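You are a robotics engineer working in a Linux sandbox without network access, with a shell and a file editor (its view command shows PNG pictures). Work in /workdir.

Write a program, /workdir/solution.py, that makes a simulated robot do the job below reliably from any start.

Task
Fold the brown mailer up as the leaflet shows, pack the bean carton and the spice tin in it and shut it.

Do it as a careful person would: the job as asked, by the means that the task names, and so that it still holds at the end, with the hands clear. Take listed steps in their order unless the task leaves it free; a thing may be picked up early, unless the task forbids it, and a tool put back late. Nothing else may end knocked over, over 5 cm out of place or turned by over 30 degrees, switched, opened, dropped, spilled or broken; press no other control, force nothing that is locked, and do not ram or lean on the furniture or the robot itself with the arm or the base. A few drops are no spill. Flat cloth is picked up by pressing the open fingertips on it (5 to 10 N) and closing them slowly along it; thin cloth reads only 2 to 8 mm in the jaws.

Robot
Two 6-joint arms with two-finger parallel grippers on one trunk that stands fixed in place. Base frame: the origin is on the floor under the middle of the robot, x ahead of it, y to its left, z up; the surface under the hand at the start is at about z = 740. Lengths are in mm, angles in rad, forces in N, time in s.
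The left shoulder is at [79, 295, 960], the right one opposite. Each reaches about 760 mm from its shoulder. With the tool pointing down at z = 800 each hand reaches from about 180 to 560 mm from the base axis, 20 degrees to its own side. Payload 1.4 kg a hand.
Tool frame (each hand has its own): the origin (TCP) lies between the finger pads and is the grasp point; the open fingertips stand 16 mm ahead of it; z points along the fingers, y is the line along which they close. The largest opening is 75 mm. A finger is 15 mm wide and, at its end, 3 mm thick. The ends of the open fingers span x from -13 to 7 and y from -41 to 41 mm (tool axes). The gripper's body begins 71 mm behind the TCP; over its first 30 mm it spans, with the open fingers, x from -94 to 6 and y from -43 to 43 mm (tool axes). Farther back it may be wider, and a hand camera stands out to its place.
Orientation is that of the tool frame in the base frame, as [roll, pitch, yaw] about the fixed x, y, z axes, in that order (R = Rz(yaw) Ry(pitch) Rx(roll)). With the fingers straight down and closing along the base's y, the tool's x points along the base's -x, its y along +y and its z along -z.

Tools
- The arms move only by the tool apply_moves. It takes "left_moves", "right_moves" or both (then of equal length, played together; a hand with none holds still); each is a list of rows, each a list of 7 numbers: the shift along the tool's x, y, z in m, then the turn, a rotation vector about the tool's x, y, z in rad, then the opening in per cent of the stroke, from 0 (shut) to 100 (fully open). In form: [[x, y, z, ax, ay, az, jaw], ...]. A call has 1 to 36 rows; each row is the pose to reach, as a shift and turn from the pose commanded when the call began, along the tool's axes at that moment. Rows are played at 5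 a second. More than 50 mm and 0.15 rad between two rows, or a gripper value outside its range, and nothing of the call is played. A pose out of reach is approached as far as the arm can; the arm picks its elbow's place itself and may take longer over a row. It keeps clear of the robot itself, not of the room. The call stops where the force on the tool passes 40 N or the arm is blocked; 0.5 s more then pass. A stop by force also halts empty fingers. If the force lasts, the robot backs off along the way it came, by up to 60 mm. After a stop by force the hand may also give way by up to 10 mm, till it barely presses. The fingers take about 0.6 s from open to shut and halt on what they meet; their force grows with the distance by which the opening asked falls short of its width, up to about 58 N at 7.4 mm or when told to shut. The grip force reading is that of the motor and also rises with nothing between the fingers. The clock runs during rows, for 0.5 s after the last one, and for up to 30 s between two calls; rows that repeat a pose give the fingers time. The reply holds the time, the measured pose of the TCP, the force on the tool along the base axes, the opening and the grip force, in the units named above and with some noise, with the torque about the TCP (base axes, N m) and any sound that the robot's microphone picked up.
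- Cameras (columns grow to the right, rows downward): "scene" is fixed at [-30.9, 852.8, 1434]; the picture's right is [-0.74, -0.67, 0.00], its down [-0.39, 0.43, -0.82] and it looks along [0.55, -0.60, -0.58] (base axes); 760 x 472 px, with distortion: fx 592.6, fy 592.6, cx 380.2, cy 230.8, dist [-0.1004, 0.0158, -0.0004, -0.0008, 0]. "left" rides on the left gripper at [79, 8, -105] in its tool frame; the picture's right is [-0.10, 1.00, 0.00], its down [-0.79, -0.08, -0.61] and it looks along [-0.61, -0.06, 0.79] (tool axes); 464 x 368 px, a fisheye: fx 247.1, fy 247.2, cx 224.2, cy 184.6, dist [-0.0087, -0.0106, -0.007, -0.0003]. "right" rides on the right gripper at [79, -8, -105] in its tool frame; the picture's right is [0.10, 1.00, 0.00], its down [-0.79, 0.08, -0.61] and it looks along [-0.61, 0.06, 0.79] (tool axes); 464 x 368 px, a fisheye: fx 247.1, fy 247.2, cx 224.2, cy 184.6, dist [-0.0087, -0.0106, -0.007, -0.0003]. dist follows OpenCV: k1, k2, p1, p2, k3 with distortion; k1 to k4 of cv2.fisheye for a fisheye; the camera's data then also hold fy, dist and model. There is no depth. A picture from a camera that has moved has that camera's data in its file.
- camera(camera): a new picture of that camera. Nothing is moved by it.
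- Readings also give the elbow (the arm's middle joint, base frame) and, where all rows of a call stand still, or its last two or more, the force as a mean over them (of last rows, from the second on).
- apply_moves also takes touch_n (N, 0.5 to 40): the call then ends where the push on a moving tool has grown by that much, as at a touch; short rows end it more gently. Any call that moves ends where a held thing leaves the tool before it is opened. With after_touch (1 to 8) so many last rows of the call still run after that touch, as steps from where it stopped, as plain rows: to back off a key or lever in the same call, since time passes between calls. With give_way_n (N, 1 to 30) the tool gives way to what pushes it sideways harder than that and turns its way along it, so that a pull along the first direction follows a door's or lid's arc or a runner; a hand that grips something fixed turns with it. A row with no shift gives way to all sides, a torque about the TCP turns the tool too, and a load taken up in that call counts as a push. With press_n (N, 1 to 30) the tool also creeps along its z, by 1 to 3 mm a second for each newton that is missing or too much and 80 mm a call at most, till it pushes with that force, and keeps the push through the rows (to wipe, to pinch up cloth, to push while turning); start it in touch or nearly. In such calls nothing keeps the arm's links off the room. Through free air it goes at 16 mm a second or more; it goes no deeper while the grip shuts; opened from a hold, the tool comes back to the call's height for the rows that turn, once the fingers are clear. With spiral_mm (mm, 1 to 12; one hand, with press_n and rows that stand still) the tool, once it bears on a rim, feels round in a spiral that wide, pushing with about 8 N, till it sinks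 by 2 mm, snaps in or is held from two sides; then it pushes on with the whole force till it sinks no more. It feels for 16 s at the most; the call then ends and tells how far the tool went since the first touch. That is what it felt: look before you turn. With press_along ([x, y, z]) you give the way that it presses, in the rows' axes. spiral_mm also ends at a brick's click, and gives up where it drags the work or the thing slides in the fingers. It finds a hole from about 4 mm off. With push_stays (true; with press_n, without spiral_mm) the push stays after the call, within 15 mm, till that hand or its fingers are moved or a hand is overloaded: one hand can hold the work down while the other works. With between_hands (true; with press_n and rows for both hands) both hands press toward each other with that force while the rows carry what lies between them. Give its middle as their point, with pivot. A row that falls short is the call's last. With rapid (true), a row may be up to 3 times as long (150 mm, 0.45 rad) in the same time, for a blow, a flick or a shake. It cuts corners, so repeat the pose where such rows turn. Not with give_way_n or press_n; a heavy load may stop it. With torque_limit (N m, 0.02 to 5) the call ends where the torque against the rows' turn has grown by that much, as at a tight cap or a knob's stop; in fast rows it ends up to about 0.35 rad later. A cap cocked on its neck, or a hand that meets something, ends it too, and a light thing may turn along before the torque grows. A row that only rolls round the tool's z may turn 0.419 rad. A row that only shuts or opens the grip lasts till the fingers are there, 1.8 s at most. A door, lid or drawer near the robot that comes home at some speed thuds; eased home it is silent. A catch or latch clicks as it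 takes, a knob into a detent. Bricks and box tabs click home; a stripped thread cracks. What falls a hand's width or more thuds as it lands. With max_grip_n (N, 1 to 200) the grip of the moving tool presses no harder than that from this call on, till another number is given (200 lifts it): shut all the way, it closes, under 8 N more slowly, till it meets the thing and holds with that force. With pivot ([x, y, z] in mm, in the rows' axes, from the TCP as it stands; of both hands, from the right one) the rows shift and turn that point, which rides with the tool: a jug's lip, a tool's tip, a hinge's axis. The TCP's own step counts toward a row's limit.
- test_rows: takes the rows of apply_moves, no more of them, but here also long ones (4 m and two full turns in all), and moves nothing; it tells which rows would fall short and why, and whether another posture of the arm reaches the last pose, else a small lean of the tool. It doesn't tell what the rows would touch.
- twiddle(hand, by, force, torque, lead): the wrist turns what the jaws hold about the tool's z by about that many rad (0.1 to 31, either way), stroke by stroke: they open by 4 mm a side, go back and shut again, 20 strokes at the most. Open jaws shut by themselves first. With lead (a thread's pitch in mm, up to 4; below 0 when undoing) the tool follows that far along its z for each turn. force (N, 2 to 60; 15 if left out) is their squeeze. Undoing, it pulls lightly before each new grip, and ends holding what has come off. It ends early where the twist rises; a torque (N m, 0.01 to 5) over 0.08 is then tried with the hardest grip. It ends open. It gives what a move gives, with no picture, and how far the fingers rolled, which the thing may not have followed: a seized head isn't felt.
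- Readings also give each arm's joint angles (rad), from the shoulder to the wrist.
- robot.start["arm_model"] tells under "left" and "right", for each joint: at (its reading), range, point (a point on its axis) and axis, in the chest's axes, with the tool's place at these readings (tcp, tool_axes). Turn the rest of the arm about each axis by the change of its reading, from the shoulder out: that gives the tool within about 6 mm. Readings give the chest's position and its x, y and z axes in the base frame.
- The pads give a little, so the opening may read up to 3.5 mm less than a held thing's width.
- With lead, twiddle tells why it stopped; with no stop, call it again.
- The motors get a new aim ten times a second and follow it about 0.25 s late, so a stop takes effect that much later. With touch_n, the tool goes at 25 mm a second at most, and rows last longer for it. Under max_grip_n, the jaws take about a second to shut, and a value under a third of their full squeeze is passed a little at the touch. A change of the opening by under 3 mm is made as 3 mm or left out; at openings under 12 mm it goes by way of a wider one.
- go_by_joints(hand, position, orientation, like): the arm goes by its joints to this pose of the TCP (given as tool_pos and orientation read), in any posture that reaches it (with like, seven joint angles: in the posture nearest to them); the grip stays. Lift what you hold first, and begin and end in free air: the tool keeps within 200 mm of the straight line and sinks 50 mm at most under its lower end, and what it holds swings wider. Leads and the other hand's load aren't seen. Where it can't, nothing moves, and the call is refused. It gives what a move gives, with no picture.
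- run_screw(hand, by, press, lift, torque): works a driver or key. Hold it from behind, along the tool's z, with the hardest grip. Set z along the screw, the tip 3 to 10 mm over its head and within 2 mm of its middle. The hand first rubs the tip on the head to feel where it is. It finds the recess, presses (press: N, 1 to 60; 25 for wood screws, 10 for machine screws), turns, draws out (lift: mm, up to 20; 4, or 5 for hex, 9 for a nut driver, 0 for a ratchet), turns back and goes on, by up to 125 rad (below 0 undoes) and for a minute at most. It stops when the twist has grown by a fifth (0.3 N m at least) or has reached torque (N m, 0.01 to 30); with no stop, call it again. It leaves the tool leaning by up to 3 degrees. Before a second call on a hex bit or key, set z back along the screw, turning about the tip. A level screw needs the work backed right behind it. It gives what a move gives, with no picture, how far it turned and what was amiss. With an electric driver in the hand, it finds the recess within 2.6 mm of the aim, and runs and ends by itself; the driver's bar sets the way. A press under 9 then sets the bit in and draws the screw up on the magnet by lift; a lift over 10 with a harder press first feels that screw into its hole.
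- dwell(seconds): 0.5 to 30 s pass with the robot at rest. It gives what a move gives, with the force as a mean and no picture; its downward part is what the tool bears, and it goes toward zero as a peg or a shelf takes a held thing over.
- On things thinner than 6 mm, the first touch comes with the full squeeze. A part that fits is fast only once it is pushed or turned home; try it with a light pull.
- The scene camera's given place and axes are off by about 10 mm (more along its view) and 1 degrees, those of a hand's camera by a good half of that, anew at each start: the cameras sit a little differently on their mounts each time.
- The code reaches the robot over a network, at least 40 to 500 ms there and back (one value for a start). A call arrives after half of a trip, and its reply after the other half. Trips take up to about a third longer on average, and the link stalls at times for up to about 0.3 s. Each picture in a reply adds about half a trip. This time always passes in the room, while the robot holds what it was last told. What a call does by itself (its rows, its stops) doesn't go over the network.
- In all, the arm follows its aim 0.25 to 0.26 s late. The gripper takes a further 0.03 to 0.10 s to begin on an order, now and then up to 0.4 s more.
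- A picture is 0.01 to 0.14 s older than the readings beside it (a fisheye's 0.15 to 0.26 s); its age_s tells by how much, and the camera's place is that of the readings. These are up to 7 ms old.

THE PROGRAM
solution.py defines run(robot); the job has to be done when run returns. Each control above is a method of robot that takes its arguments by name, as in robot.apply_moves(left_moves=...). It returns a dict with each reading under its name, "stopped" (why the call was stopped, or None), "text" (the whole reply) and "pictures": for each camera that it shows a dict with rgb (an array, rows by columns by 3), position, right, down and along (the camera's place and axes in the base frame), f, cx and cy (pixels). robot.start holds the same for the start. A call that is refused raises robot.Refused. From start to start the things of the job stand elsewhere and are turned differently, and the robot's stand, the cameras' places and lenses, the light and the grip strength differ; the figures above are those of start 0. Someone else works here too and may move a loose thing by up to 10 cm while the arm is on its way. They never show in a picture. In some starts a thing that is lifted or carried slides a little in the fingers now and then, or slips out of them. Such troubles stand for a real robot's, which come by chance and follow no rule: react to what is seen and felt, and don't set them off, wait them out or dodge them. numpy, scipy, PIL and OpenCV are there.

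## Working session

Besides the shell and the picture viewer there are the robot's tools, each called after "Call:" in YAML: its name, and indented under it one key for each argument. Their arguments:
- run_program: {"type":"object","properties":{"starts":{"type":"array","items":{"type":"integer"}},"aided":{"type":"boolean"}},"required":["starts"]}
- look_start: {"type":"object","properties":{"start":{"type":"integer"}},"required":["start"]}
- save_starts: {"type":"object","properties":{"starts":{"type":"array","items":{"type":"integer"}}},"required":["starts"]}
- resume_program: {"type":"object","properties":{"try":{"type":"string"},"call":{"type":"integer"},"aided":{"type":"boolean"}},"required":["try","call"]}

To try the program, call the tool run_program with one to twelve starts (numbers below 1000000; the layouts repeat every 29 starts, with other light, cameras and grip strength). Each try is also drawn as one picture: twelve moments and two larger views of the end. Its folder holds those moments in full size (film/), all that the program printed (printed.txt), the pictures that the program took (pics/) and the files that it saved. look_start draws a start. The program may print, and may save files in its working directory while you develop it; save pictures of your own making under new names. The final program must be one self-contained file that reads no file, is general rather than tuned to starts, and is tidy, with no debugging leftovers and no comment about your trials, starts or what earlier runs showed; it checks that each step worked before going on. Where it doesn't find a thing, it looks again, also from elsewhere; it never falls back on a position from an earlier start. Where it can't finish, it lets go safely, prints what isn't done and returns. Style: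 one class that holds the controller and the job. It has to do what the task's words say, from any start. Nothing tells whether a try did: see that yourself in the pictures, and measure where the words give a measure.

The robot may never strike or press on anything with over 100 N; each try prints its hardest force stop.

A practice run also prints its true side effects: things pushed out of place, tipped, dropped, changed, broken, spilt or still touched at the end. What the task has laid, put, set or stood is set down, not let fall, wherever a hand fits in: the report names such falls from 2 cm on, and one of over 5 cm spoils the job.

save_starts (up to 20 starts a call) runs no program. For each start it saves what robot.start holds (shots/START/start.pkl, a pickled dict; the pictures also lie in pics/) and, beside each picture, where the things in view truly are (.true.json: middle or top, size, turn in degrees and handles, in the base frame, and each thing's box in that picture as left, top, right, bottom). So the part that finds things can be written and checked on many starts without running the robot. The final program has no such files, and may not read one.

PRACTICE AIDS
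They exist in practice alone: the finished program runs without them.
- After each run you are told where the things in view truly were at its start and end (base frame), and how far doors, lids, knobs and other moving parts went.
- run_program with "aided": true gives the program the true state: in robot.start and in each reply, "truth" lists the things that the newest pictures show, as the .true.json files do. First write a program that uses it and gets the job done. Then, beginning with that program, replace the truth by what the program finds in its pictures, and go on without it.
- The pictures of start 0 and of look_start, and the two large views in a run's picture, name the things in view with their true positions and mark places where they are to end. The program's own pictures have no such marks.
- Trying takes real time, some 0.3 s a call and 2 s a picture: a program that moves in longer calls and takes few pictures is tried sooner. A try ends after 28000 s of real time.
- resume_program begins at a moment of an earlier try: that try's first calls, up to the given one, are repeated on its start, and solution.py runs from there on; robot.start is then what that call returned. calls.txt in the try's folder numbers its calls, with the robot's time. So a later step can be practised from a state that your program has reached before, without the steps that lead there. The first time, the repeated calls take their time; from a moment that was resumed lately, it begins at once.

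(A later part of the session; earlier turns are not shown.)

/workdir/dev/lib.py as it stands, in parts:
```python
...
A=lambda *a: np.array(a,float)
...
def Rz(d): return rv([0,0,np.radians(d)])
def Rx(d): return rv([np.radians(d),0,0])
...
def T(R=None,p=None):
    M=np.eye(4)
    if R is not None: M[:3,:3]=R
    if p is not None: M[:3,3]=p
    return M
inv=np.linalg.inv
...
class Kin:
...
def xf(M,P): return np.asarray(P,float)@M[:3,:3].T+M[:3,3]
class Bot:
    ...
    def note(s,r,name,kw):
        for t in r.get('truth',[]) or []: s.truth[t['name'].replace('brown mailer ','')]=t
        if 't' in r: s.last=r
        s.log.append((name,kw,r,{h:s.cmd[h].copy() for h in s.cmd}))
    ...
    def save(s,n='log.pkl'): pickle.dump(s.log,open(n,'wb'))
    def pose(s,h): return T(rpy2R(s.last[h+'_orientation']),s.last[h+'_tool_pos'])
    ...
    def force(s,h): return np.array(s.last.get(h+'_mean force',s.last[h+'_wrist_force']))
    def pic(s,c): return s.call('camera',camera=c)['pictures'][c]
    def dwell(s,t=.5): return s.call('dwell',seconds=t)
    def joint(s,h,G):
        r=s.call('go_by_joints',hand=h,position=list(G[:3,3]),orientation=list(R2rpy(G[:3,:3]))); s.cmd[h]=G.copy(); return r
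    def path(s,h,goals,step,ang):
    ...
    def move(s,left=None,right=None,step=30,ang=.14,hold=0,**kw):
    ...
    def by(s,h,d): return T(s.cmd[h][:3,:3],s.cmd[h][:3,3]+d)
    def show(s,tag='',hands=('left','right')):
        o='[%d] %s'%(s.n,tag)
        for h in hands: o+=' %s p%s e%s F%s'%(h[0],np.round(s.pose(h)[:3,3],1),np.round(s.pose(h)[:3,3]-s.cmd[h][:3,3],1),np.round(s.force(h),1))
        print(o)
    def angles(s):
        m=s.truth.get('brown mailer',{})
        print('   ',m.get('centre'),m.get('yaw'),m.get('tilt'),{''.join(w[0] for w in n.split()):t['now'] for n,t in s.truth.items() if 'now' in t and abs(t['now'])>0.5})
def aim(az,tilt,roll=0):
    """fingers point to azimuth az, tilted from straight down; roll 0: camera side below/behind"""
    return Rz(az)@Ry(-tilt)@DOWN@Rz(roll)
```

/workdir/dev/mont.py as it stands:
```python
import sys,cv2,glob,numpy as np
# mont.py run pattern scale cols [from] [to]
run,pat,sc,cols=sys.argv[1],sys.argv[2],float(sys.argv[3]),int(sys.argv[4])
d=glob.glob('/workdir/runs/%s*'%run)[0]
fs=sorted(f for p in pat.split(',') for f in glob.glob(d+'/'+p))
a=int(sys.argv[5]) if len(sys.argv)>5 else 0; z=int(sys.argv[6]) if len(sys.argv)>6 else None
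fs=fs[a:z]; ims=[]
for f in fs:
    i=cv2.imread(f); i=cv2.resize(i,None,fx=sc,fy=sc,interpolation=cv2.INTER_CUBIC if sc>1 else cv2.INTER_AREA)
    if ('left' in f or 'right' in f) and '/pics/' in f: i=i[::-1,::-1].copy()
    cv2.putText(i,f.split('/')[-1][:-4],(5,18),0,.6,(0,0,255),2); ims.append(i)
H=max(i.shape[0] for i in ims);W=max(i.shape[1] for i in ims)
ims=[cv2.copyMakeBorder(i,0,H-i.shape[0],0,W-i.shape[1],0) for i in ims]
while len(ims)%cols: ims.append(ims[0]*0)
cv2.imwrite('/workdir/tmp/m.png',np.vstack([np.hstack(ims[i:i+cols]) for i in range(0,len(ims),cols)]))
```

View /workdir/tmp/a.png

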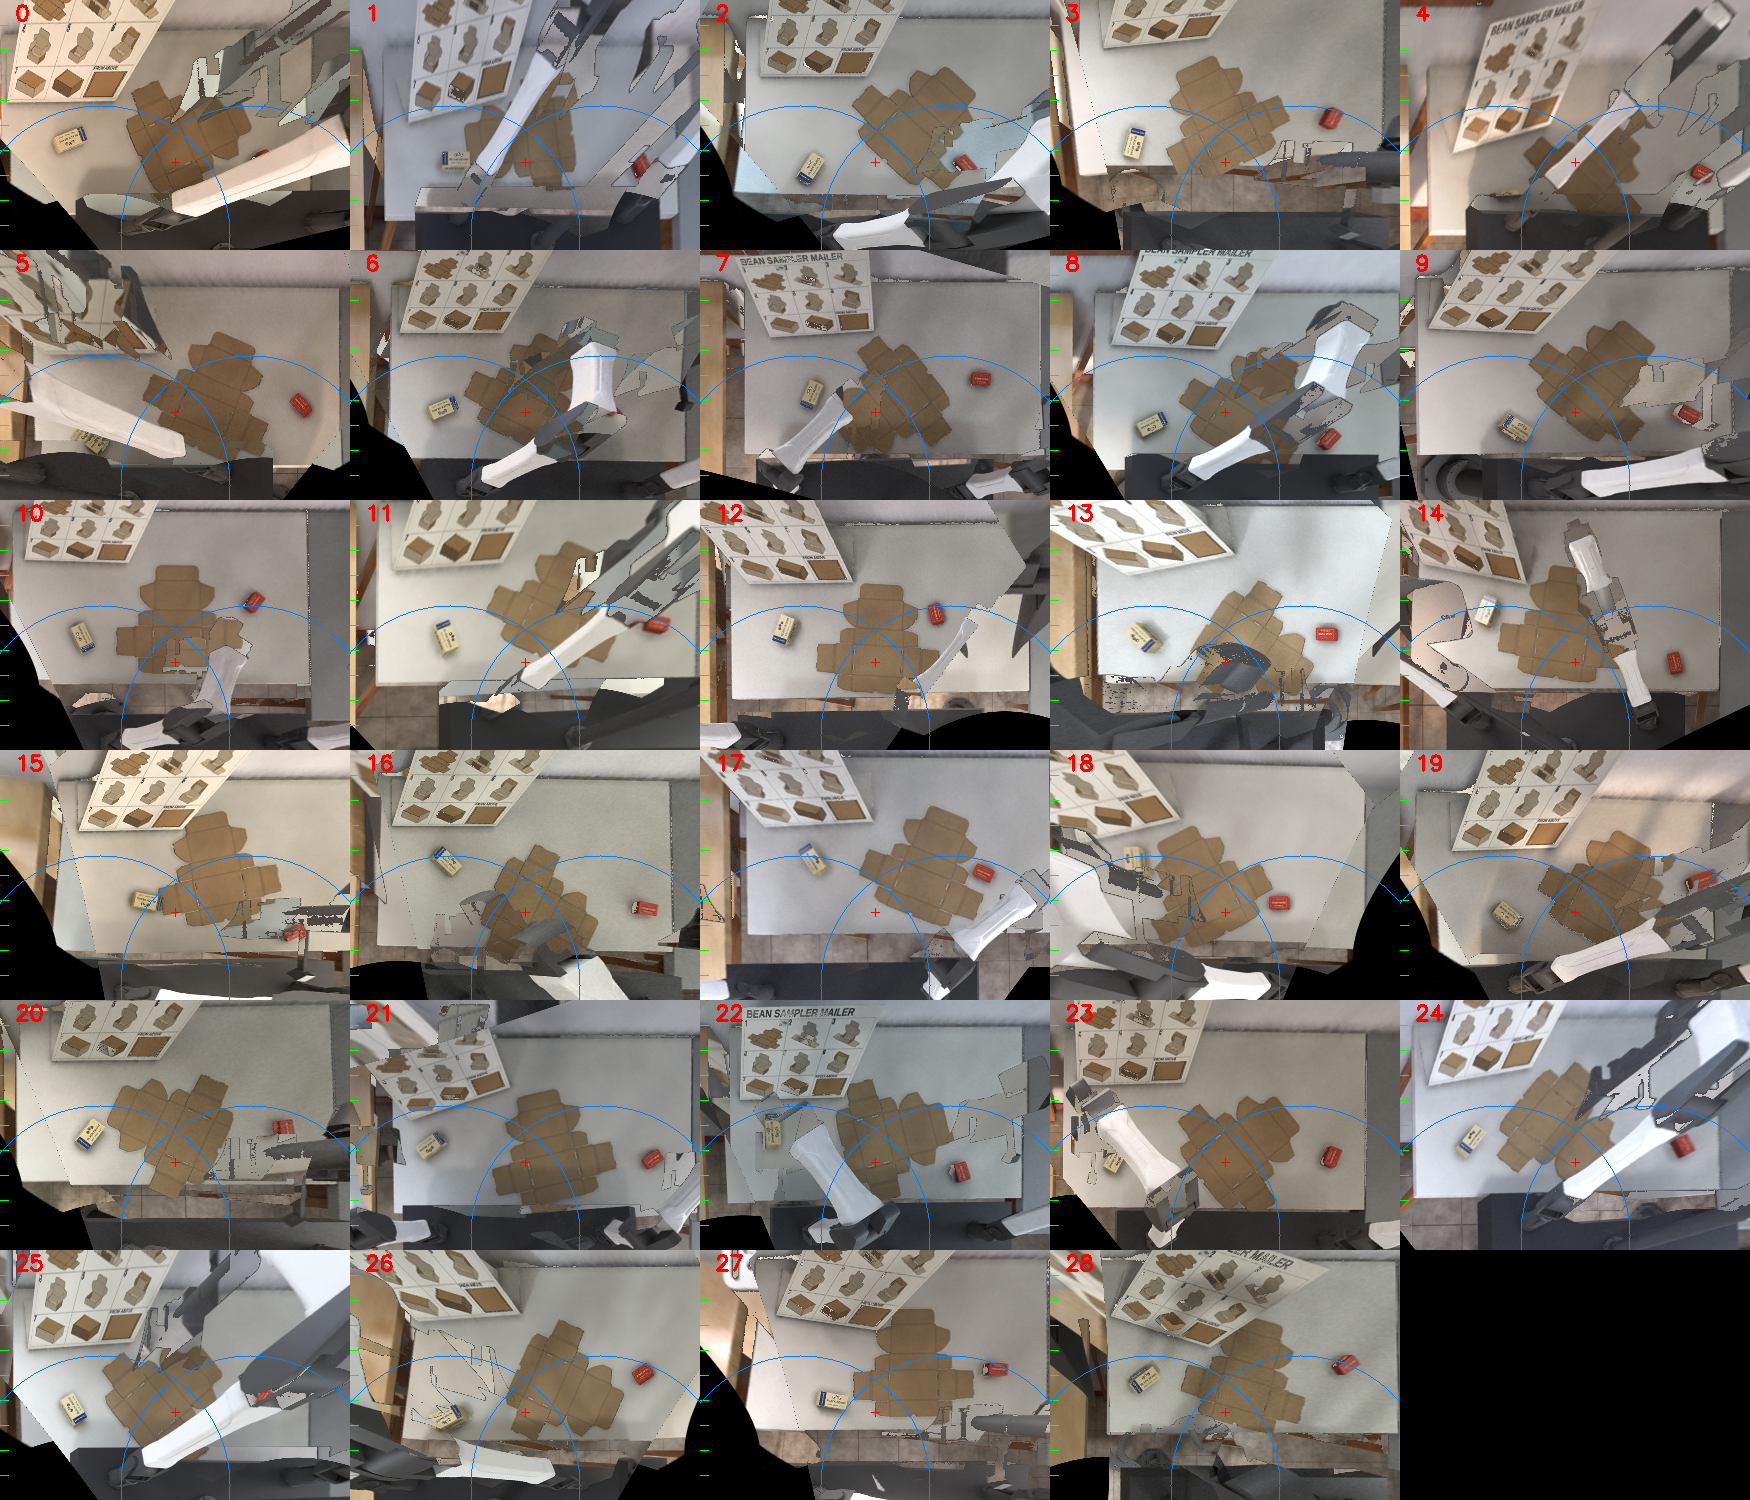

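```bash
cd /workdir; cat >> dev/lib.py <<'E'
TIP=A(5,0,16)
def at(R,p,pt=TIP): return T(R,np.asarray(p,float)-R@pt)
def boxT(b):
    m=b.truth['brown mailer']; return T(Rz(m['yaw']),[*m['centre'][:2],740])
def tip(b,h,pt=TIP): return xf(b.pose(h),pt)
E
cat > solution.py <<'E'
import sys; sys.path.insert(0,'/workdir/dev')
from lib import *
def run(robot):
    b=Bot(robot); M=boxT(b); W=lambda *p: xf(M,p)
    b.move(left=(None,0),right=(None,0),hold=2,max_grip_n=20)
    RL=aim(-30,15)
    b.joint('left',at(RL,W(-50,0,40)))
    b.move(left=at(RL,W(-50,0,10)),hold=3); b.show('above',['left'])
    b.move(left=at(RL,W(-50,0,-15)),step=3,touch_n=5); b.show('touch',['left']); print(tip(b,'left'))
    for i in range(3):
        b.move(left=b.by('left',[0,0,-3]),hold=3); b.show('press',['left'])
    b.dwell(3); b.show('dwell',['left'])
    RR=aim(86,30)
    b.joint('right',at(RR,W(265,0,40)))
    b.move(right=at(RR,W(265,0,10)),hold=3); b.show('above')
    b.move(right=at(RR,W(265,0,-15)),step=3,touch_n=4); b.show('touch'); print(tip(b,'right'))
    b.dwell(1); b.show('dwell')
    b.pic('right');b.pic('scene')
    u=M[:3,0]
    for i in range(7):
        b.move(right=b.by('right',-5*u),step=2.5,hold=2); b.show('slide',['right']); b.angles()
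    b.pic('right');b.pic('scene')
    for i in range(5):
        b.move(right=b.by('right',A(0,0,3)-.5*u),step=2.5,hold=2); b.show('rise',['right']); b.angles()
    b.pic('right');b.pic('scene')
    b.save()
E
```

```text
(no output)
```

Call:
run_program:
  starts: [12]
  aided: true

```text
start 12: the program ran to its end; ended at 50 s after 30 calls; force stops 0; side effects: sampler is still touched; picture: runs/006_start12/film.png
truly, at the start (base frame, mm): brown mailer middle [376.0, -12.0, 741.0], turned -94.0 degrees; bean carton middle [499.0, 350.0, 751.0], turned -21.0 degrees; brown mailer inside top [380.0, -13.0, 743.0], turned -94.0 degrees; spice tin middle [559.0, -252.0, 749.0], turned -167.0 degrees; brown mailer right inner wall middle [361.0, -223.0, 741.0], turned to 0.0 degrees (shut 90.0, open 0.0); brown mailer right wall top middle [364.0, -187.0, 741.0], turned to 0.0 degrees (shut 90.0, open 0.0); brown mailer right outer wall middle [367.0, -149.0, 741.0], turned to 0.0 degrees (shut 90.0, open 0.0); brown mailer right front ear middle [273.0, -133.0, 741.0], turned to -0.0 degrees (shut 90.0, open 0.0); brown mailer left inner wall middle [391.0, 199.0, 741.0], turned to 0.0 degrees (shut 90.0, open 0.0); brown mailer right back ear middle [461.0, -146.0, 741.0], turned to 0.0 degrees (shut 90.0, open 0.0); brown mailer left wall top middle [388.0, 162.0, 741.0], turned to 0.0 degrees (shut 90.0, open 0.0); brown mailer left front ear middle [291.0, 122.0, 741.0], turned to -0.0 degrees (shut 90.0, open 0.0)
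truly, at the end (base frame, mm): brown mailer middle [377.0, -9.0, 741.0], turned -94.0 degrees; bean carton middle [499.0, 350.0, 751.0], turned -21.0 degrees; brown mailer inside top [381.0, -9.0, 743.0], turned -94.0 degrees; spice tin middle [559.0, -252.0, 749.0], turned -167.0 degrees; brown mailer right inner wall middle [362.0, -220.0, 742.0], turned to -0.0 degrees (shut 90.0, open 0.0); brown mailer right wall top middle [365.0, -183.0, 742.0], turned to -0.0 degrees (shut 90.0, open 0.0); brown mailer left outer wall middle [387.0, 129.0, 742.0], turned to 0.0 degrees (shut 90.0, open 0.0); brown mailer right outer wall middle [367.0, -146.0, 742.0], turned to 0.0 degrees (shut 90.0, open 0.0); brown mailer front wall middle [282.0, -2.0, 742.0], turned to 0.0 degrees (shut 90.0, open 0.0); brown mailer back wall middle [472.0, -15.0, 742.0], turned to 0.0 degrees (shut 90.0, open 0.0); brown mailer left front ear middle [292.0, 125.0, 742.0], turned to 0.0 degrees (shut 90.0, open 0.0); brown mailer left back ear middle [480.0, 112.0, 742.0], turned to 0.0 degrees (shut 90.0, open 0.0); brown mailer left wall top middle [390.0, 166.0, 742.0], turned to -0.0 degrees (shut 90.0, open 0.0); brown mailer right back ear middle [462.0, -143.0, 742.0], turned to 0.0 degrees (shut 90.0, open 0.0); brown mailer right front ear middle [274.0, -129.0, 742.0], turned to 0.0 degrees (shut 90.0, open 0.0); brown mailer left inner wall middle [392.0, 202.0, 742.0], turned to -0.0 degrees (shut 90.0, open 0.0)
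truly, parts that move: brown mailer right inner wall turns from 90 (shut) to 0 (open) degrees: 0 at the start, 0 to 0 on the way, -0 at the end; brown mailer right wall top turns from 90 (shut) to 0 (open) degrees: 0 at the start, 0 to 0 on the way, -0 at the end; brown mailer right outer wall turns from 90 (shut) to 0 (open) degrees: 0 at the start, 0 to 0 on the way, 0 at the end; brown mailer right front ear turns from 90 (shut) to 0 (open) degrees: -0 at the start, -0 to -0 on the way, 0 at the end; brown mailer left inner wall turns from 90 (shut) to 0 (open) degrees: 0 at the start, 0 to 0 on the way, -0 at the end; brown mailer right back ear turns from 90 (shut) to 0 (open) degrees: 0 at the start, 0 to 0 on the way, 0 at the end; brown mailer left wall top turns from 90 (shut) to 0 (open) degrees: 0 at the start, 0 to 0 on the way, -0 at the end; brown mailer left front ear turns from 90 (shut) to 0 (open) degrees: -0 at the start, -0 to -0 on the way, 0 at the end
[3] above l p[379.3  37.2 768.9] e[-0.8 -0.3  2.2] F[-0.1 -0.3  1.2]
  [4] ['stopped in row 5 (left hand): the force on the tool changed by as much as was asked; the commanded pose now li']
[4] touch l p[379.3  36.9 761.9] e[-0.8 -0.6  0. ] F[-3.   1.7  0.4]
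[378.53  37.23 745.16]
[5] press l p[378.8  36.9 760.8] e[-1.3 -0.6  1.9] F[ 0.8 -1.1  8.6]
[6] press l p[378.7  37.3 760.2] e[-1.4 -0.2  4.3] F[ 0.2 -0.3 13.7]
[7] press l p[378.6  37.4 759.5] e[-1.5 -0.1  6.6] F[-3.2  2.  16.6]
[8] dwell l p[378.7  37.3 759.5] e[-1.4 -0.2  6.6] F[-2.7  1.6 17. ]
[10] above l p[378.7  37.4 759.5] e[-1.4 -0.1  6.6] F[-2.4  1.2 16.9] r p[ 356.7 -282.6  767.8] e[-0.6 -2.6  1.4] F[0.1 0.5 0.9]
  [11] ['stopped in row 6 (right hand): the force on the tool changed by as much as was asked; the commanded pose now l']
[11] touch l p[378.9  36.7 761. ] e[-1.2 -0.8  8.1] F[-0.7  0.5  6.3] r p[ 355.8 -281.9  756.8] e[-1.5 -1.9  0. ] F[ 0.5 -1.6  5. ]
[ 355.92 -278.32  740.42]
[12] dwell l p[378.9  36.7 761.1] e[-1.2 -0.8  8.2] F[-1.   0.3  5.4] r p[ 355.8 -281.4  756.9] e[-1.5 -1.4  0.1] F[-0.5 -0.5  3.7]
[15] slide r p[ 355.8 -279.8  756.7] e[-1.8 -4.8 -0.1] F[ 0.7 -4.1  5.8]
    [376.0, -12.0, 741.0] -94.0 0 {}
[16] slide r p[ 355.5 -278.9  756.6] e[-2.5 -8.9 -0.2] F[ 0.1 -6.5  9.1]
    [376.0, -12.0, 741.0] -94.0 0 {}
[17] slide r p[ 355.4 -277.7  756.4] e[ -2.9 -12.6  -0.4] F[-0.5 -7.9 12.8]
    [376.0, -12.0, 741.0] -94.0 0 {}
[18] slide r p[ 355.3 -277.   756.4] e[ -3.4 -16.9  -0.4] F[ 0.2 -9.  12.4]
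    [376.0, -12.0, 741.0] -94.0 0 {}
[19] slide r p[ 355.4 -276.1  756.3] e[ -3.6 -21.   -0.5] F[ -0.7 -11.1  16.2]
    [376.0, -12.0, 741.0] -94.0 0 {}
[20] slide r p[ 355.4 -275.4  755.9] e[ -4.  -25.3  -0.9] F[ -1.5 -12.3  19.4]
    [376.0, -12.0, 741.0] -94.0 0 {}
[21] slide r p[ 355.3 -274.2  755.6] e[ -4.4 -29.1  -1.2] F[ -0.9 -14.   21.9]
    [376.0, -12.0, 741.0] -94.0 0 {}
[24] rise r p[ 356.1 -269.9  756.6] e[ -3.6 -25.3  -3.2] F[ -0.5 -10.8  11.3]
    [376.0, -12.0, 741.0] -94.0 0 {}
[25] rise r p[ 358.5 -252.3  759.3] e[-1.3 -8.2 -3.5] F[ 0.1 -2.7 -0.4]
    [377.0, -9.0, 742.0] -94.0 0 {}
[26] rise r p[ 360.5 -246.3  763.7] e[ 0.7 -2.7 -2.1] F[ 0.2 -0.7 -1.8]
    [377.0, -9.0, 741.0] -94.0 0 {}
[27] rise r p[ 360.2 -245.3  766.9] e[ 0.4 -2.2 -1.9] F[ 0.3 -0.3 -1.7]
    [377.0, -9.0, 741.0] -94.0 0 {}
[28] rise r p[ 361.2 -245.   769.4] e[ 1.3 -2.4 -2.4] F[ 0.8 -0.5 -1.7]
    [377.0, -9.0, 741.0] -94.0 0 {}
```

```bash
cd /workdir; cat > solution.py <<'E'
import sys; sys.path.insert(0,'/workdir/dev')
from lib import *
def run(robot):
    b=Bot(robot); M=boxT(b); W=lambda *p: xf(M,p)
    b.move(left=(None,0),right=(None,0),hold=2,max_grip_n=20)
    RR=aim(-4,0)
    b.joint('right',at(RR,W(265,0,40)))
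    b.move(right=at(RR,W(265,0,10)),hold=3)
    b.move(right=at(RR,W(265,0,-15)),step=2,touch_n=3); b.show('touch',['right']); print(tip(b,'right'))
    b.move(right=b.by('right',[0,0,1]),hold=3); b.show('up',['right'])
    RL=aim(-60,25)
    b.joint('left',at(RL,W(-50,0,40)))
    b.move(left=at(RL,W(-50,0,8)),hold=3)
    b.move(left=[b.cmd['left']]*6,press_n=10,push_stays=True); b.show('press')
    b.dwell(2); b.show('dwell')
    u=M[:3,0]
    for i in range(6):
        b.move(right=b.by('right',-5*u),step=2.5,hold=1); b.show('slide',['right'])
    b.angles();b.show()
    b.pic('right')
    for i in range(5):
        b.move(right=b.by('right',A(0,0,3)-.5*u),step=2.5,hold=1); b.show('rise',['right']); b.angles()
    b.pic('right');b.pic('scene')
    b.save()
E
```

```text
(no output)
```

Call:
run_program:
  starts: [12]
  aided: true

```text
start 12: the program ran to its end; ended at 40 s after 23 calls; force stops 0; side effects: sampler is still touched; sampler right inner is still touched; picture: runs/007_start12/film.png
truly, at the start (base frame, mm): brown mailer middle [376.0, -12.0, 741.0], turned -94.0 degrees; bean carton middle [499.0, 350.0, 751.0], turned -21.0 degrees; brown mailer inside top [380.0, -13.0, 743.0], turned -94.0 degrees; spice tin middle [559.0, -252.0, 749.0], turned -167.0 degrees; brown mailer right inner wall middle [361.0, -223.0, 741.0], turned to 0.0 degrees (shut 90.0, open 0.0); brown mailer right wall top middle [364.0, -187.0, 741.0], turned to 0.0 degrees (shut 90.0, open 0.0); brown mailer right outer wall middle [367.0, -149.0, 741.0], turned to 0.0 degrees (shut 90.0, open 0.0); brown mailer right front ear middle [273.0, -133.0, 741.0], turned to -0.0 degrees (shut 90.0, open 0.0); brown mailer left inner wall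 middle [391.0, 199.0, 741.0], turned to 0.0 degrees (shut 90.0, open 0.0); brown mailer right back ear middle [461.0, -146.0, 741.0], turned to 0.0 degrees (shut 90.0, open 0.0); brown mailer left wall top middle [388.0, 162.0, 741.0], turned to 0.0 degrees (shut 90.0, open 0.0); brown mailer left front ear middle [291.0, 122.0, 741.0], turned to -0.0 degrees (shut 90.0, open 0.0)
truly, at the end (base frame, mm): brown mailer middle [377.0, -13.0, 741.0], turned -94.0 degrees; bean carton middle [499.0, 350.0, 751.0], turned -21.0 degrees; brown mailer inside top [381.0, -13.0, 743.0], turned -94.0 degrees; spice tin middle [559.0, -252.0, 749.0], turned -167.0 degrees; brown mailer right inner wall middle [362.0, -224.0, 748.0], turned to 2.5 degrees (shut 90.0, open 0.0); brown mailer right wall top middle [365.0, -187.0, 744.0], turned to 2.6 degrees (shut 90.0, open 0.0); brown mailer left outer wall middle [387.0, 124.0, 742.0], turned to 0.0 degrees (shut 90.0, open 0.0); brown mailer right outer wall middle [368.0, -150.0, 743.0], turned to 1.8 degrees (shut 90.0, open 0.0); brown mailer front wall middle [282.0, -6.0, 742.0], turned to 0.0 degrees (shut 90.0, open 0.0); brown mailer back wall middle [473.0, -20.0, 741.0], turned to 0.0 degrees (shut 90.0, open 0.0); brown mailer left front ear middle [292.0, 121.0, 742.0], turned to 0.0 degrees (shut 90.0, open 0.0); brown mailer left wall top middle [389.0, 161.0, 742.0], turned to -0.0 degrees (shut 90.0, open 0.0); brown mailer left back ear middle [480.0, 108.0, 742.0], turned to 0.0 degrees (shut 90.0, open 0.0); brown mailer right back ear middle [462.0, -147.0, 742.0], turned to 0.0 degrees (shut 90.0, open 0.0); brown mailer left inner wall middle [392.0, 198.0, 742.0], turned to -0.0 degrees (shut 90.0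, open 0.0); brown mailer right front ear middle [274.0, -134.0, 742.0], turned to 0.0 degrees (shut 90.0, open 0.0)
truly, parts that move: brown mailer right inner wall turns from 90 (shut) to 0 (open) degrees: 0 at the start, 0 to 2.5 on the way, 2.5 at the end; brown mailer right wall top turns from 90 (shut) to 0 (open) degrees: 0 at the start, 0 to 2.6 on the way, 2.6 at the end; brown mailer right outer wall turns from 90 (shut) to 0 (open) degrees: 0 at the start, 0 to 1.8 on the way, 1.8 at the end; brown mailer right front ear turns from 90 (shut) to 0 (open) degrees: -0 at the start, -0 to -0 on the way, 0 at the end; brown mailer left inner wall turns from 90 (shut) to 0 (open) degrees: 0 at the start, 0 to 0 on the way, -0 at the end; brown mailer right back ear turns from 90 (shut) to 0 (open) degrees: 0 at the start, 0 to 0 on the way, 0 at the end; brown mailer left wall top turns from 90 (shut) to 0 (open) degrees: 0 at the start, 0 to 0 on the way, -0 at the end; brown mailer left front ear turns from 90 (shut) to 0 (open) degrees: -0 at the start, -0 to -0 on the way, 0 at the end
  [4] ['stopped in row 9 (right hand): the force on the tool changed by as much as was asked; the commanded pose now l']
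[4] touch r p[ 361.3 -276.4  755. ] e[-1.2  0.3  0. ] F[1.  0.1 2.1]
[ 356.23 -276.05  739.03]
[5] up r p[ 361.5 -276.5  755.2] e[-1.   0.2 -0.8] F[2.6 0.2 2.2]
[8] press l p[378.3  40.2 760.1] e[-0.1  0.4 -4.5] F[-3.8  3.2  9.8] r p[ 361.3 -276.4  755.2] e[-1.2  0.3 -0.8] F[1.4 0.  0.2]
[9] dwell l p[378.   39.7 760.3] e[-0.4 -0.1 -4.3] F[-3.3  3.1 11.5] r p[ 361.2 -276.5  755.1] e[-1.3  0.2 -0.9] F[ 1.1  0.1 -0.2]
[10] slide r p[ 362.2 -272.7  755.7] e[-0.7 -1.  -0.3] F[-1.8 -0.1 -0.6]
[11] slide r p[ 362.8 -267.5  755.8] e[-0.4 -0.8 -0.2] F[-1.5 -1.5  0.2]
[12] slide r p[ 364.5 -263.   756.5] e[ 1.  -1.3  0.5] F[-2.3 -1.4  1.9]
[13] slide r p[ 365.3 -258.2  756.6] e[ 1.4 -1.4  0.6] F[-2.3 -2.1  2.1]
[14] slide r p[ 365.1 -257.4  756.8] e[ 0.9 -5.6  0.8] F[-2.5 -3.   1.9]
[15] slide r p[ 365.4 -256.6  756.7] e[ 0.8 -9.8  0.7] F[-3.2 -3.9  2.2]
    [377.0, -13.0, 741.0] -94.0 0 {}
[15]  l p[377.9  39.8 760.5] e[-0.5 -0.  -4.1] F[-4.7  3.5 11.7] r p[ 365.4 -256.6  756.7] e[ 0.8 -9.8  0.7] F[-3.2 -3.9  2.2]
[17] rise r p[ 365.5 -256.4  757.6] e[  0.9 -10.1  -1.4] F[ 0.8 -3.4 -1.8]
    [377.0, -13.0, 741.0] -94.0 0 {}
[18] rise r p[ 365.4 -256.3  759. ] e[  0.7 -10.5  -3. ] F[ 0.9 -3.8 -2.1]
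    [377.0, -13.0, 741.0] -94.0 0 {}
[19] rise r p[ 365.4 -256.1  761.4] e[  0.7 -10.8  -3.6] F[ 0.5 -4.1 -1.8]
    [377.0, -13.0, 741.0] -94.0 0 {'riw': 0.6, 'rwt': 0.7, 'row': 0.9}
[20] rise r p[ 365.5 -255.7  765. ] e[  0.8 -10.9  -3. ] F[ 1.  -4.8 -1.7]
    [377.0, -13.0, 741.0] -94.0 0 {'riw': 1.7, 'rwt': 1.8, 'row': 1.3}
[21] rise r p[ 365.4 -255.3  768.2] e[  0.6 -11.   -2.8] F[ 2.2 -3.7 -1.6]
    [377.0, -13.0, 741.0] -94.0 0 {'riw': 2.4, 'rwt': 2.5, 'row': 1.8}
```

```bash
cd /workdir; cat >> dev/lib.py <<'E'
import glob
def resume(robot,run,call):
    L=pickle.load(open(glob.glob('/workdir/runs/%s*/log.pkl'%run)[0],'rb'))[:call+1]
    assert len(L)==call+1
    b=Bot.__new__(Bot); b.r=robot; b.truth={}; b.n=call; b.log=[]
    b.kin={h:Kin(L[0][2]['arm_model'][h]) for h in ('left','right')}; b.jaw={'left':100,'right':100}
    for n,kw,r,c in L:
        b.cmd=c; b.note(r,n,kw)
        for h in b.jaw:
            if h+'_moves' in kw: b.jaw[h]=kw[h+'_moves'][-1][6]
    b.cmd={h:c[h].copy() for h in c}
    return b
E
sed -i 's/s.cmd\[h\]=G.copy(); return r/s.cmd[h]=G.copy(); s.log[-1][3][h]=G.copy(); return r/' dev/lib.py
cat > solution.py <<'E'
import sys; sys.path.insert(0,'/workdir/dev')
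from lib import *
def run(robot):
    b=resume(robot,'007',23); M=boxT(b); W=lambda *p: xf(M,p)
    RR=aim(-4,0)
    # slide under: shrink radius while rising
    P=lambda r,a: at(RR,W(103.3+r*np.cos(np.radians(a)),0,r*np.sin(np.radians(a))))
    for r,a in [(130,10),(125,20),(110,30),(90,40),(60,50),(50,60)]:
        b.move(right=P(r,a),step=8,hold=2); b.show(str(a),['right']); b.angles()
    b.pic('scene')
    for x in (120,110,100,90):
        b.move(right=at(RR,W(x,0,45)),step=8,hold=2); b.show(str(x),['right']); b.angles()
        b.move(right=at(RR,W(190,0,45)),step=20,hold=2); b.angles()
    b.dwell(5); b.angles(); b.dwell(20); b.angles()
    b.pic('scene');b.pic('left')
    b.save()
E
```

```text
(no output)
```

Call:
resume_program:
  try: "007_start12"
  call: 23
  aided: true

```text
start 12: the program ran to its end; ended at 101 s after 19 calls; force stops 0; side effects: sampler is still touched; picture: runs/008_start12/film.png
truly, at the start (base frame, mm): brown mailer middle [376.0, -12.0, 741.0], turned -94.0 degrees; bean carton middle [499.0, 350.0, 751.0], turned -21.0 degrees; brown mailer inside top [380.0, -13.0, 743.0], turned -94.0 degrees; spice tin middle [559.0, -252.0, 749.0], turned -167.0 degrees; brown mailer right inner wall middle [361.0, -223.0, 741.0], turned to 0.0 degrees (shut 90.0, open 0.0); brown mailer right wall top middle [364.0, -187.0, 741.0], turned to 0.0 degrees (shut 90.0, open 0.0); brown mailer right outer wall middle [367.0, -149.0, 741.0], turned to 0.0 degrees (shut 90.0, open 0.0); brown mailer right front ear middle [273.0, -133.0, 741.0], turned to -0.0 degrees (shut 90.0, open 0.0); brown mailer left inner wall middle [391.0, 199.0, 741.0], turned to 0.0 degrees (shut 90.0, open 0.0); brown mailer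 right back ear middle [461.0, -146.0, 741.0], turned to 0.0 degrees (shut 90.0, open 0.0); brown mailer left wall top middle [388.0, 162.0, 741.0], turned to 0.0 degrees (shut 90.0, open 0.0); brown mailer left front ear middle [291.0, 122.0, 741.0], turned to -0.0 degrees (shut 90.0, open 0.0)
truly, at the end (base frame, mm): brown mailer middle [377.0, -13.0, 741.0], turned -94.0 degrees; bean carton middle [499.0, 350.0, 751.0], turned -21.0 degrees; brown mailer inside top [381.0, -14.0, 743.0], turned -94.0 degrees; spice tin middle [559.0, -252.0, 749.0], turned -167.0 degrees; brown mailer right wall top middle [365.0, -188.0, 742.0], turned to 0.6 degrees (shut 90.0, open 0.0); brown mailer right inner wall middle [362.0, -224.0, 742.0], turned to 0.8 degrees (shut 90.0, open 0.0); brown mailer right outer wall middle [368.0, -151.0, 741.0], turned to -0.0 degrees (shut 90.0, open 0.0); brown mailer left outer wall middle [387.0, 124.0, 741.0], turned to 0.0 degrees (shut 90.0, open 0.0); brown mailer front wall middle [282.0, -7.0, 742.0], turned to 0.0 degrees (shut 90.0, open 0.0); brown mailer back wall middle [473.0, -20.0, 741.0], turned to 0.0 degrees (shut 90.0, open 0.0); brown mailer left front ear middle [293.0, 120.0, 742.0], turned to -0.0 degrees (shut 90.0, open 0.0); brown mailer left wall top middle [390.0, 161.0, 741.0], turned to -0.0 degrees (shut 90.0, open 0.0); brown mailer left back ear middle [480.0, 107.0, 742.0], turned to 0.0 degrees (shut 90.0, open 0.0); brown mailer right back ear middle [462.0, -147.0, 742.0], turned to 0.0 degrees (shut 90.0, open 0.0); brown mailer right front ear middle [274.0, -134.0, 742.0], turned to -0.0 degrees (shut 90.0, open 0.0); brown mailer left inner wall middle [392.0, 198.0, 741.0], turned to 0.0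 degrees (shut 90.0, open 0.0)
truly, parts that move: brown mailer right inner wall turns from 90 (shut) to 0 (open) degrees: 0 at the start, 0 to 2.4 on the way, 0.8 at the end; brown mailer right wall top turns from 90 (shut) to 0 (open) degrees: 0 at the start, 0 to 2.6 on the way, 0.6 at the end; brown mailer right outer wall turns from 90 (shut) to 0 (open) degrees: 0 at the start, 0 to 1.8 on the way, -0 at the end; brown mailer right front ear turns from 90 (shut) to 0 (open) degrees: -0 at the start, -0 to -0 on the way, -0 at the end; brown mailer left inner wall turns from 90 (shut) to 0 (open) degrees: 0 at the start, 0 to 0 on the way, 0 at the end; brown mailer right back ear turns from 90 (shut) to 0 (open) degrees: 0 at the start, 0 to 0 on the way, 0 at the end; brown mailer left wall top turns from 90 (shut) to 0 (open) degrees: 0 at the start, 0 to 0 on the way, -0 at the end; brown mailer left front ear turns from 90 (shut) to 0 (open) degrees: -0 at the start, -0 to -0 on the way, -0 at the end
[24] 10 r p[ 365.4 -246.1  775.9] e[-0.5 -2.  -2.7] F[ 0.3 -1.  -2.1]
    [377.0, -13.0, 741.0] -94.0 0 {'riw': 0.8, 'rwt': 0.6}
[25] 20 r p[ 367.2 -235.7  796. ] e[ 0.6 -2.1 -2.8] F[ 0.5 -0.7 -1.8]
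    [377.0, -13.0, 741.0] -94.0 0 {'riw': 0.8, 'rwt': 0.6}
[26] 30 r p[ 367.9 -213.   807.9] e[-0.2 -1.6 -3.1] F[ 0.3  0.1 -1.4]
    [377.0, -13.0, 741.0] -94.0 0 {'riw': 0.8, 'rwt': 0.6}
[27] 40 r p[ 371.3 -186.5  813.6] e[ 1.3 -1.3 -0.3] F[-3.  -0.9  0.7]
    [377.0, -13.0, 741.0] -94.0 0 {'riw': 0.8, 'rwt': 0.6}
[28] 50 r p[ 371.2 -156.3  802.9] e[-0.9 -1.4  0.9] F[-2.3 -1.4  0.8]
    [377.0, -13.0, 741.0] -94.0 0 {'riw': 0.8, 'rwt': 0.6}
[29] 60 r p[ 372.4 -143.   799.5] e[-0.6 -1.7  0.2] F[-2.6 -1.2  0.5]
    [377.0, -13.0, 741.0] -94.0 0 {'riw': 0.8, 'rwt': 0.6}
[31] 120 r p[ 375.4 -133.4  801.4] e[ 1.8 -0.3  0.4] F[-3.  -1.3  0. ]
    [377.0, -13.0, 741.0] -94.0 0 {'riw': 0.8, 'rwt': 0.6}
    [377.0, -13.0, 741.0] -94.0 0 {'riw': 0.8, 'rwt': 0.6}
[33] 110 r p[ 375.3 -123.8  800.8] e[ 1.  -0.7 -0.2] F[-2.3 -1.6  0.7]
    [377.0, -13.0, 741.0] -94.0 0 {'riw': 0.8, 'rwt': 0.6}
    [377.0, -13.0, 741.0] -94.0 0 {'riw': 0.8, 'rwt': 0.6}
[35] 100 r p[ 375.5 -113.4  801.1] e[ 0.5 -0.3  0.1] F[-2.9 -1.6  0.2]
    [377.0, -13.0, 741.0] -94.0 0 {'riw': 0.8, 'rwt': 0.6}
    [377.0, -13.0, 741.0] -94.0 0 {'riw': 0.8, 'rwt': 0.6}
[37] 90 r p[ 375.9 -105.2  801.5] e[ 0.2 -2.1  0.5] F[-2.7 -1.6  0.5]
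    [377.0, -13.0, 741.0] -94.0 0 {'riw': 0.8, 'rwt': 0.6}
    [377.0, -13.0, 741.0] -94.0 0 {'riw': 0.8, 'rwt': 0.6}
    [377.0, -13.0, 741.0] -94.0 0 {'riw': 0.8, 'rwt': 0.6}
    [377.0, -13.0, 741.0] -94.0 0 {'riw': 0.8, 'rwt': 0.6}
```

```bash
cd /workdir; cat > solution.py <<'E'
import sys; sys.path.insert(0,'/workdir/dev')
from lib import *
def run(robot):
    b=resume(robot,'007',15); M=boxT(b); W=lambda *p: xf(M,p)
    RR=aim(-4,0)
    P=lambda r,a: at(RR,W(175+r*np.cos(np.radians(a)),0,r*np.sin(np.radians(a))))
    b.move(right=[P(60,a) for a in range(6,49,6)],step=8,hold=1); b.show('',['right']); b.angles()
    b.pic('scene')
    b.move(right=[P(55,a) for a in range(54,79,6)],step=8,hold=1); b.show('',['right']); b.angles()
    b.move(right=at(RR,W(260,0,40)),step=20,hold=2); b.angles()
    b.move(right=[at(RR,W(260,0,10)),at(RR,W(200,0,10)),at(RR,W(180,0,30)),at(RR,W(150,0,45))],step=10,hold=2); b.angles()
    for x in (120,110,100,90):
        b.move(right=at(RR,W(x,0,45)),step=8,hold=2); b.show(str(x),['right']); b.angles()
        b.move(right=at(RR,W(190,0,45)),step=20,hold=2); b.angles()
    b.dwell(5); b.angles(); b.dwell(20); b.angles()
    b.pic('scene');b.pic('left')
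    b.save()
E
```

```text
(no output)
```

Call:
resume_program:
  try: "007_start12"
  call: 15
  aided: true

```text
start 12: the program ran to its end; ended at 92 s after 17 calls; force stops 0; side effects: sampler is still touched; picture: runs/009_start12/film.png
truly, at the start (base frame, mm): brown mailer middle [376.0, -12.0, 741.0], turned -94.0 degrees; bean carton middle [499.0, 350.0, 751.0], turned -21.0 degrees; brown mailer inside top [380.0, -13.0, 743.0], turned -94.0 degrees; spice tin middle [559.0, -252.0, 749.0], turned -167.0 degrees; brown mailer right inner wall middle [361.0, -223.0, 741.0], turned to 0.0 degrees (shut 90.0, open 0.0); brown mailer right wall top middle [364.0, -187.0, 741.0], turned to 0.0 degrees (shut 90.0, open 0.0); brown mailer right outer wall middle [367.0, -149.0, 741.0], turned to 0.0 degrees (shut 90.0, open 0.0); brown mailer right front ear middle [273.0, -133.0, 741.0], turned to -0.0 degrees (shut 90.0, open 0.0); brown mailer left inner wall middle [391.0, 199.0, 741.0], turned to 0.0 degrees (shut 90.0, open 0.0); brown mailer right back ear middle [461.0, -146.0, 741.0], turned to 0.0 degrees (shut 90.0, open 0.0); brown mailer left wall top middle [388.0, 162.0, 741.0], turned to 0.0 degrees (shut 90.0, open 0.0); brown mailer left front ear middle [291.0, 122.0, 741.0], turned to -0.0 degrees (shut 90.0, open 0.0)
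truly, at the end (base frame, mm): brown mailer middle [377.0, -13.0, 741.0], turned -94.0 degrees; bean carton middle [499.0, 350.0, 751.0], turned -21.0 degrees; brown mailer inside top [381.0, -14.0, 743.0], turned -94.0 degrees; spice tin middle [559.0, -252.0, 749.0], turned -167.0 degrees; brown mailer right wall top middle [365.0, -188.0, 742.0], turned to 0.5 degrees (shut 90.0, open 0.0); brown mailer right inner wall middle [363.0, -225.0, 742.0], turned to 0.7 degrees (shut 90.0, open 0.0); brown mailer right outer wall middle [368.0, -151.0, 741.0], turned to -0.0 degrees (shut 90.0, open 0.0); brown mailer left outer wall middle [387.0, 124.0, 741.0], turned to 0.0 degrees (shut 90.0, open 0.0); brown mailer front wall middle [282.0, -7.0, 742.0], turned to 0.0 degrees (shut 90.0, open 0.0); brown mailer back wall middle [473.0, -20.0, 741.0], turned to 0.0 degrees (shut 90.0, open 0.0); brown mailer left front ear middle [292.0, 120.0, 742.0], turned to -0.0 degrees (shut 90.0, open 0.0); brown mailer left wall top middle [390.0, 161.0, 741.0], turned to -0.0 degrees (shut 90.0, open 0.0); brown mailer left back ear middle [480.0, 107.0, 742.0], turned to 0.0 degrees (shut 90.0, open 0.0); brown mailer right back ear middle [462.0, -147.0, 742.0], turned to 0.0 degrees (shut 90.0, open 0.0); brown mailer right front ear middle [275.0, -134.0, 742.0], turned to -0.0 degrees (shut 90.0, open 0.0); brown mailer left inner wall middle [392.0, 198.0, 741.0], turned to 0.0 degrees (shut 90.0, open 0.0)
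truly, parts that move: brown mailer right inner wall turns from 90 (shut) to 0 (open) degrees: 0 at the start, 0 to 0.7 on the way, 0.7 at the end; brown mailer right wall top turns from 90 (shut) to 0 (open) degrees: 0 at the start, 0 to 0.5 on the way, 0.5 at the end; brown mailer right outer wall turns from 90 (shut) to 0 (open) degrees: 0 at the start, 0 to 0 on the way, -0 at the end; brown mailer right front ear turns from 90 (shut) to 0 (open) degrees: -0 at the start, -0 to -0 on the way, -0 at the end; brown mailer left inner wall turns from 90 (shut) to 0 (open) degrees: 0 at the start, 0 to 0 on the way, 0 at the end; brown mailer right back ear turns from 90 (shut) to 0 (open) degrees: 0 at the start, 0 to 0 on the way, 0 at the end; brown mailer left wall top turns from 90 (shut) to 0 (open) degrees: 0 at the start, 0 to 0 on the way, -0 at the end; brown mailer left front ear turns from 90 (shut) to 0 (open) degrees: -0 at the start, -0 to -0 on the way, -0 at the end
[16]  r p[ 367.5 -229.6  798.6] e[ 0.5 -1.6 -2. ] F[ 0.2 -0.4 -1.6]
    [377.0, -13.0, 741.0] -94.0 0 {'riw': 0.7}
[18]  r p[ 369.4 -201.3  808.2] e[ 0.4 -2.  -1.6] F[-1.9 -0.9 -1. ]
    [377.0, -13.0, 741.0] -94.0 0 {'riw': 0.7}
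    [377.0, -13.0, 741.0] -94.0 0 {'riw': 0.7}
    [377.0, -13.0, 741.0] -94.0 0 {'riw': 0.7}
[21] 120 r p[ 374.6 -133.3  801.4] e[ 1.  -0.2  0.4] F[-2.7 -1.3  0.7]
    [377.0, -13.0, 741.0] -94.0 0 {'riw': 0.7}
    [377.0, -13.0, 741.0] -94.0 0 {'riw': 0.7}
[23] 110 r p[ 375.2 -123.2  800.6] e[ 0.9 -0.1 -0.4] F[-2.5 -1.7  0.4]
    [377.0, -13.0, 741.0] -94.0 0 {'riw': 0.7}
    [377.0, -13.0, 741.0] -94.0 0 {'riw': 0.7}
[25] 100 r p[ 376.  -113.1  801. ] e[1. 0. 0.] F[-2.8 -2.   0.4]
    [377.0, -13.0, 741.0] -94.0 0 {'riw': 0.7}
    [377.0, -13.0, 741.0] -94.0 0 {'riw': 0.7}
[27] 90 r p[ 375.9 -103.1  800.7] e[ 0.2  0.  -0.3] F[-2.7 -1.8  0.2]
    [377.0, -13.0, 741.0] -94.0 0 {'riw': 0.7}
    [377.0, -13.0, 741.0] -94.0 0 {'riw': 0.7}
    [377.0, -13.0, 741.0] -94.0 0 {'riw': 0.7}
    [377.0, -13.0, 741.0] -94.0 0 {'riw': 0.7}
```

```bash
cd /workdir; cat > solution.py <<'E'
import sys; sys.path.insert(0,'/workdir/dev')
from lib import *
def run(robot):
    b=resume(robot,'007',9); M=boxT(b); W=lambda *p: xf(M,p); u=M[:3,0]; Z=A(0,0,1)
    b.move(right=b.by('right',[0,0,30]))
    def attempt(name,R,pt,jaw,pre=8,rise=2.):
        b.move(right=(at(R,W(258,0,25),pt),jaw),hold=2)
        b.move(right=at(R,W(258,0,7),pt),hold=2)
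        b.move(right=[b.cmd['right']]*4,press_n=2)
        b.cmd['right'][2,3]=b.pose('right')[2,3]-.5
        z0=tip(b,'right',pt)[2]
        b.move(right=b.by('right',-u*(13+pre+4)),step=3,hold=1)
        p=xf(inv(M),tip(b,'right',pt)); F=b.force('right')
        c=b.cmd['right'][:3,3]
        b.move(right=[T(R,c+Z*rise*i-u*(rise*i)**2/140) for i in range(1,int(24/rise)+1)])
        print(name,'z0',round(z0,1),p,F,xf(inv(M),tip(b,'right',pt))); b.angles()
        b.pic('right')
        b.move(right=b.by('right',u*40)); b.angles()
        b.joint('right',at(R,W(258,0,60),pt))
        Rf=aim(-4,0)
        if b.truth['right inner wall']['now']+b.truth['right wall top']['now']>1.5:
            b.move(right=[(at(Rf,W(225,0,60)),0),at(Rf,W(225,0,1))],step=15,hold=2); b.move(right=at(Rf,W(225,0,40))); b.angles()
    attempt('pad15',aim(-4,0)@Rx(-15)@np.eye(3),A(5,-37.5,16),100)
    attempt('pad35',aim(-4,0)@Rx(-35)@np.eye(3),A(5,-37.5,16),100)
    attempt('edge10',aim(-94,-10),A(7,0,16),0)
    attempt('edge30',aim(-94,-30),A(7,0,16),0)
    attempt('vert',aim(-4,0),A(5,3,16),0)
    b.save()
E
python3 -c "
import sys; sys.path.insert(0,'dev')
from lib import *
R=aim(-4,0)@Rx(-15); print(R, R@A(5,-37.5,16), R@A(5,37.5,16))"
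```

```text
[[-1.    0.07  0.02]
 [ 0.07  0.96  0.26]
 [ 0.    0.26 -0.97]] [ -7.23 -31.65 -25.16] [-2.17 40.61 -5.75]
```

Call:
resume_program:
  try: "007_start12"
  call: 9
  aided: true

```text
start 12: the program ran to its end; ended at 97 s after 41 calls; force stops 0; side effects: sampler is still touched; picture: runs/010_start12/film.png
truly, at the start (base frame, mm): brown mailer middle [376.0, -12.0, 741.0], turned -94.0 degrees; bean carton middle [499.0, 350.0, 751.0], turned -21.0 degrees; brown mailer inside top [380.0, -13.0, 743.0], turned -94.0 degrees; spice tin middle [559.0, -252.0, 749.0], turned -167.0 degrees; brown mailer right inner wall middle [361.0, -223.0, 741.0], turned to 0.0 degrees (shut 90.0, open 0.0); brown mailer right wall top middle [364.0, -187.0, 741.0], turned to 0.0 degrees (shut 90.0, open 0.0); brown mailer right outer wall middle [367.0, -149.0, 741.0], turned to 0.0 degrees (shut 90.0, open 0.0); brown mailer right front ear middle [273.0, -133.0, 741.0], turned to -0.0 degrees (shut 90.0, open 0.0); brown mailer left inner wall middle [391.0, 199.0, 741.0], turned to 0.0 degrees (shut 90.0, open 0.0); brown mailer right back ear middle [461.0, -146.0, 741.0], turned to 0.0 degrees (shut 90.0, open 0.0); brown mailer left wall top middle [388.0, 162.0, 741.0], turned to 0.0 degrees (shut 90.0, open 0.0); brown mailer left front ear middle [291.0, 122.0, 741.0], turned to -0.0 degrees (shut 90.0, open 0.0)
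truly, at the end (base frame, mm): brown mailer middle [378.0, -13.0, 741.0], turned -94.0 degrees; bean carton middle [499.0, 350.0, 751.0], turned -21.0 degrees; brown mailer inside top [382.0, -13.0, 743.0], turned -94.0 degrees; spice tin middle [559.0, -252.0, 749.0], turned -167.0 degrees; brown mailer left outer wall middle [387.0, 124.0, 741.0], turned to 0.0 degrees (shut 90.0, open 0.0); brown mailer right inner wall middle [363.0, -224.0, 742.0], turned to -0.0 degrees (shut 90.0, open 0.0); brown mailer front wall middle [283.0, -6.0, 742.0], turned to 0.0 degrees (shut 90.0, open 0.0); brown mailer right wall top middle [365.0, -187.0, 742.0], turned to 0.0 degrees (shut 90.0, open 0.0); brown mailer back wall middle [473.0, -20.0, 741.0], turned to 0.0 degrees (shut 90.0, open 0.0); brown mailer left front ear middle [293.0, 121.0, 742.0], turned to 0.0 degrees (shut 90.0, open 0.0); brown mailer left wall top middle [390.0, 162.0, 742.0], turned to -0.0 degrees (shut 90.0, open 0.0); brown mailer left back ear middle [481.0, 108.0, 742.0], turned to 0.0 degrees (shut 90.0, open 0.0); brown mailer right outer wall middle [368.0, -150.0, 741.0], turned to -0.0 degrees (shut 90.0, open 0.0); brown mailer left inner wall middle [393.0, 198.0, 742.0], turned to -0.0 degrees (shut 90.0, open 0.0); brown mailer right back ear middle [463.0, -147.0, 742.0], turned to 0.0 degrees (shut 90.0, open 0.0); brown mailer right front ear middle [275.0, -133.0, 742.0], turned to 0.0 degrees (shut 90.0, open 0.0)
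truly, parts that move: brown mailer right inner wall turns from 90 (shut) to 0 (open) degrees: 0 at the start, 0 to 0 on the way, -0 at the end; brown mailer right wall top turns from 90 (shut) to 0 (open) degrees: 0 at the start, 0 to 0 on the way, 0 at the end; brown mailer right outer wall turns from 90 (shut) to 0 (open) degrees: 0 at the start, 0 to 0.2 on the way, -0 at the end; brown mailer right front ear turns from 90 (shut) to 0 (open) degrees: -0 at the start, -0 to -0 on the way, 0 at the end; brown mailer left inner wall turns from 90 (shut) to 0 (open) degrees: 0 at the start, 0 to 0 on the way, -0 at the end; brown mailer right back ear turns from 90 (shut) to 0 (open) degrees: 0 at the start, 0 to 0 on the way, 0 at the end; brown mailer left wall top turns from 90 (shut) to 0 (open) degrees: 0 at the start, 0 to 0 on the way, -0 at the end; brown mailer left front ear turns from 90 (shut) to 0 (open) degrees: -0 at the start, -0 to -0 on the way, 0 at the end
pad15 z0 746.2 [235.2   -1.05   5.77] [-2.5 -1.   0.8] [229.44   0.54  27.28]
    [377.0, -13.0, 741.0] -94.0 0 {}
    [377.0, -13.0, 741.0] -94.0 0 {}
pad35 z0 744.7 [241.82  -1.04   1.69] [ 2.2 -6.3  2.6] [231.25  -0.2   25.84]
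    [377.0, -13.0, 741.0] -94.0 0 {}
    [377.0, -13.0, 741.0] -94.0 0 {}
edge10 z0 744.8 [240.32  -0.21   1.5 ] [-0.2 -7.   7.5] [229.8   -0.55  24.16]
    [378.0, -13.0, 741.0] -94.0 0 {}
    [378.0, -13.0, 741.0] -94.0 0 {}
edge30 z0 747.6 [238.21   1.06   6.94] [ -1.6 -10.5  13.1] [230.18  -0.29  27.37]
    [378.0, -13.0, 741.0] -94.0 0 {}
    [378.0, -13.0, 741.0] -94.0 0 {}
vert z0 746.2 [232.08   0.86   5.3 ] [-2.  -1.2  0.8] [228.89   0.91  26.11]
    [378.0, -13.0, 741.0] -94.0 0 {}
    [378.0, -13.0, 741.0] -94.0 0 {}
```

```bash
cd /workdir; python3 dev/mont.py 010 'pics/*right.png' 1.3 3 0
```

```text
(no output)
```

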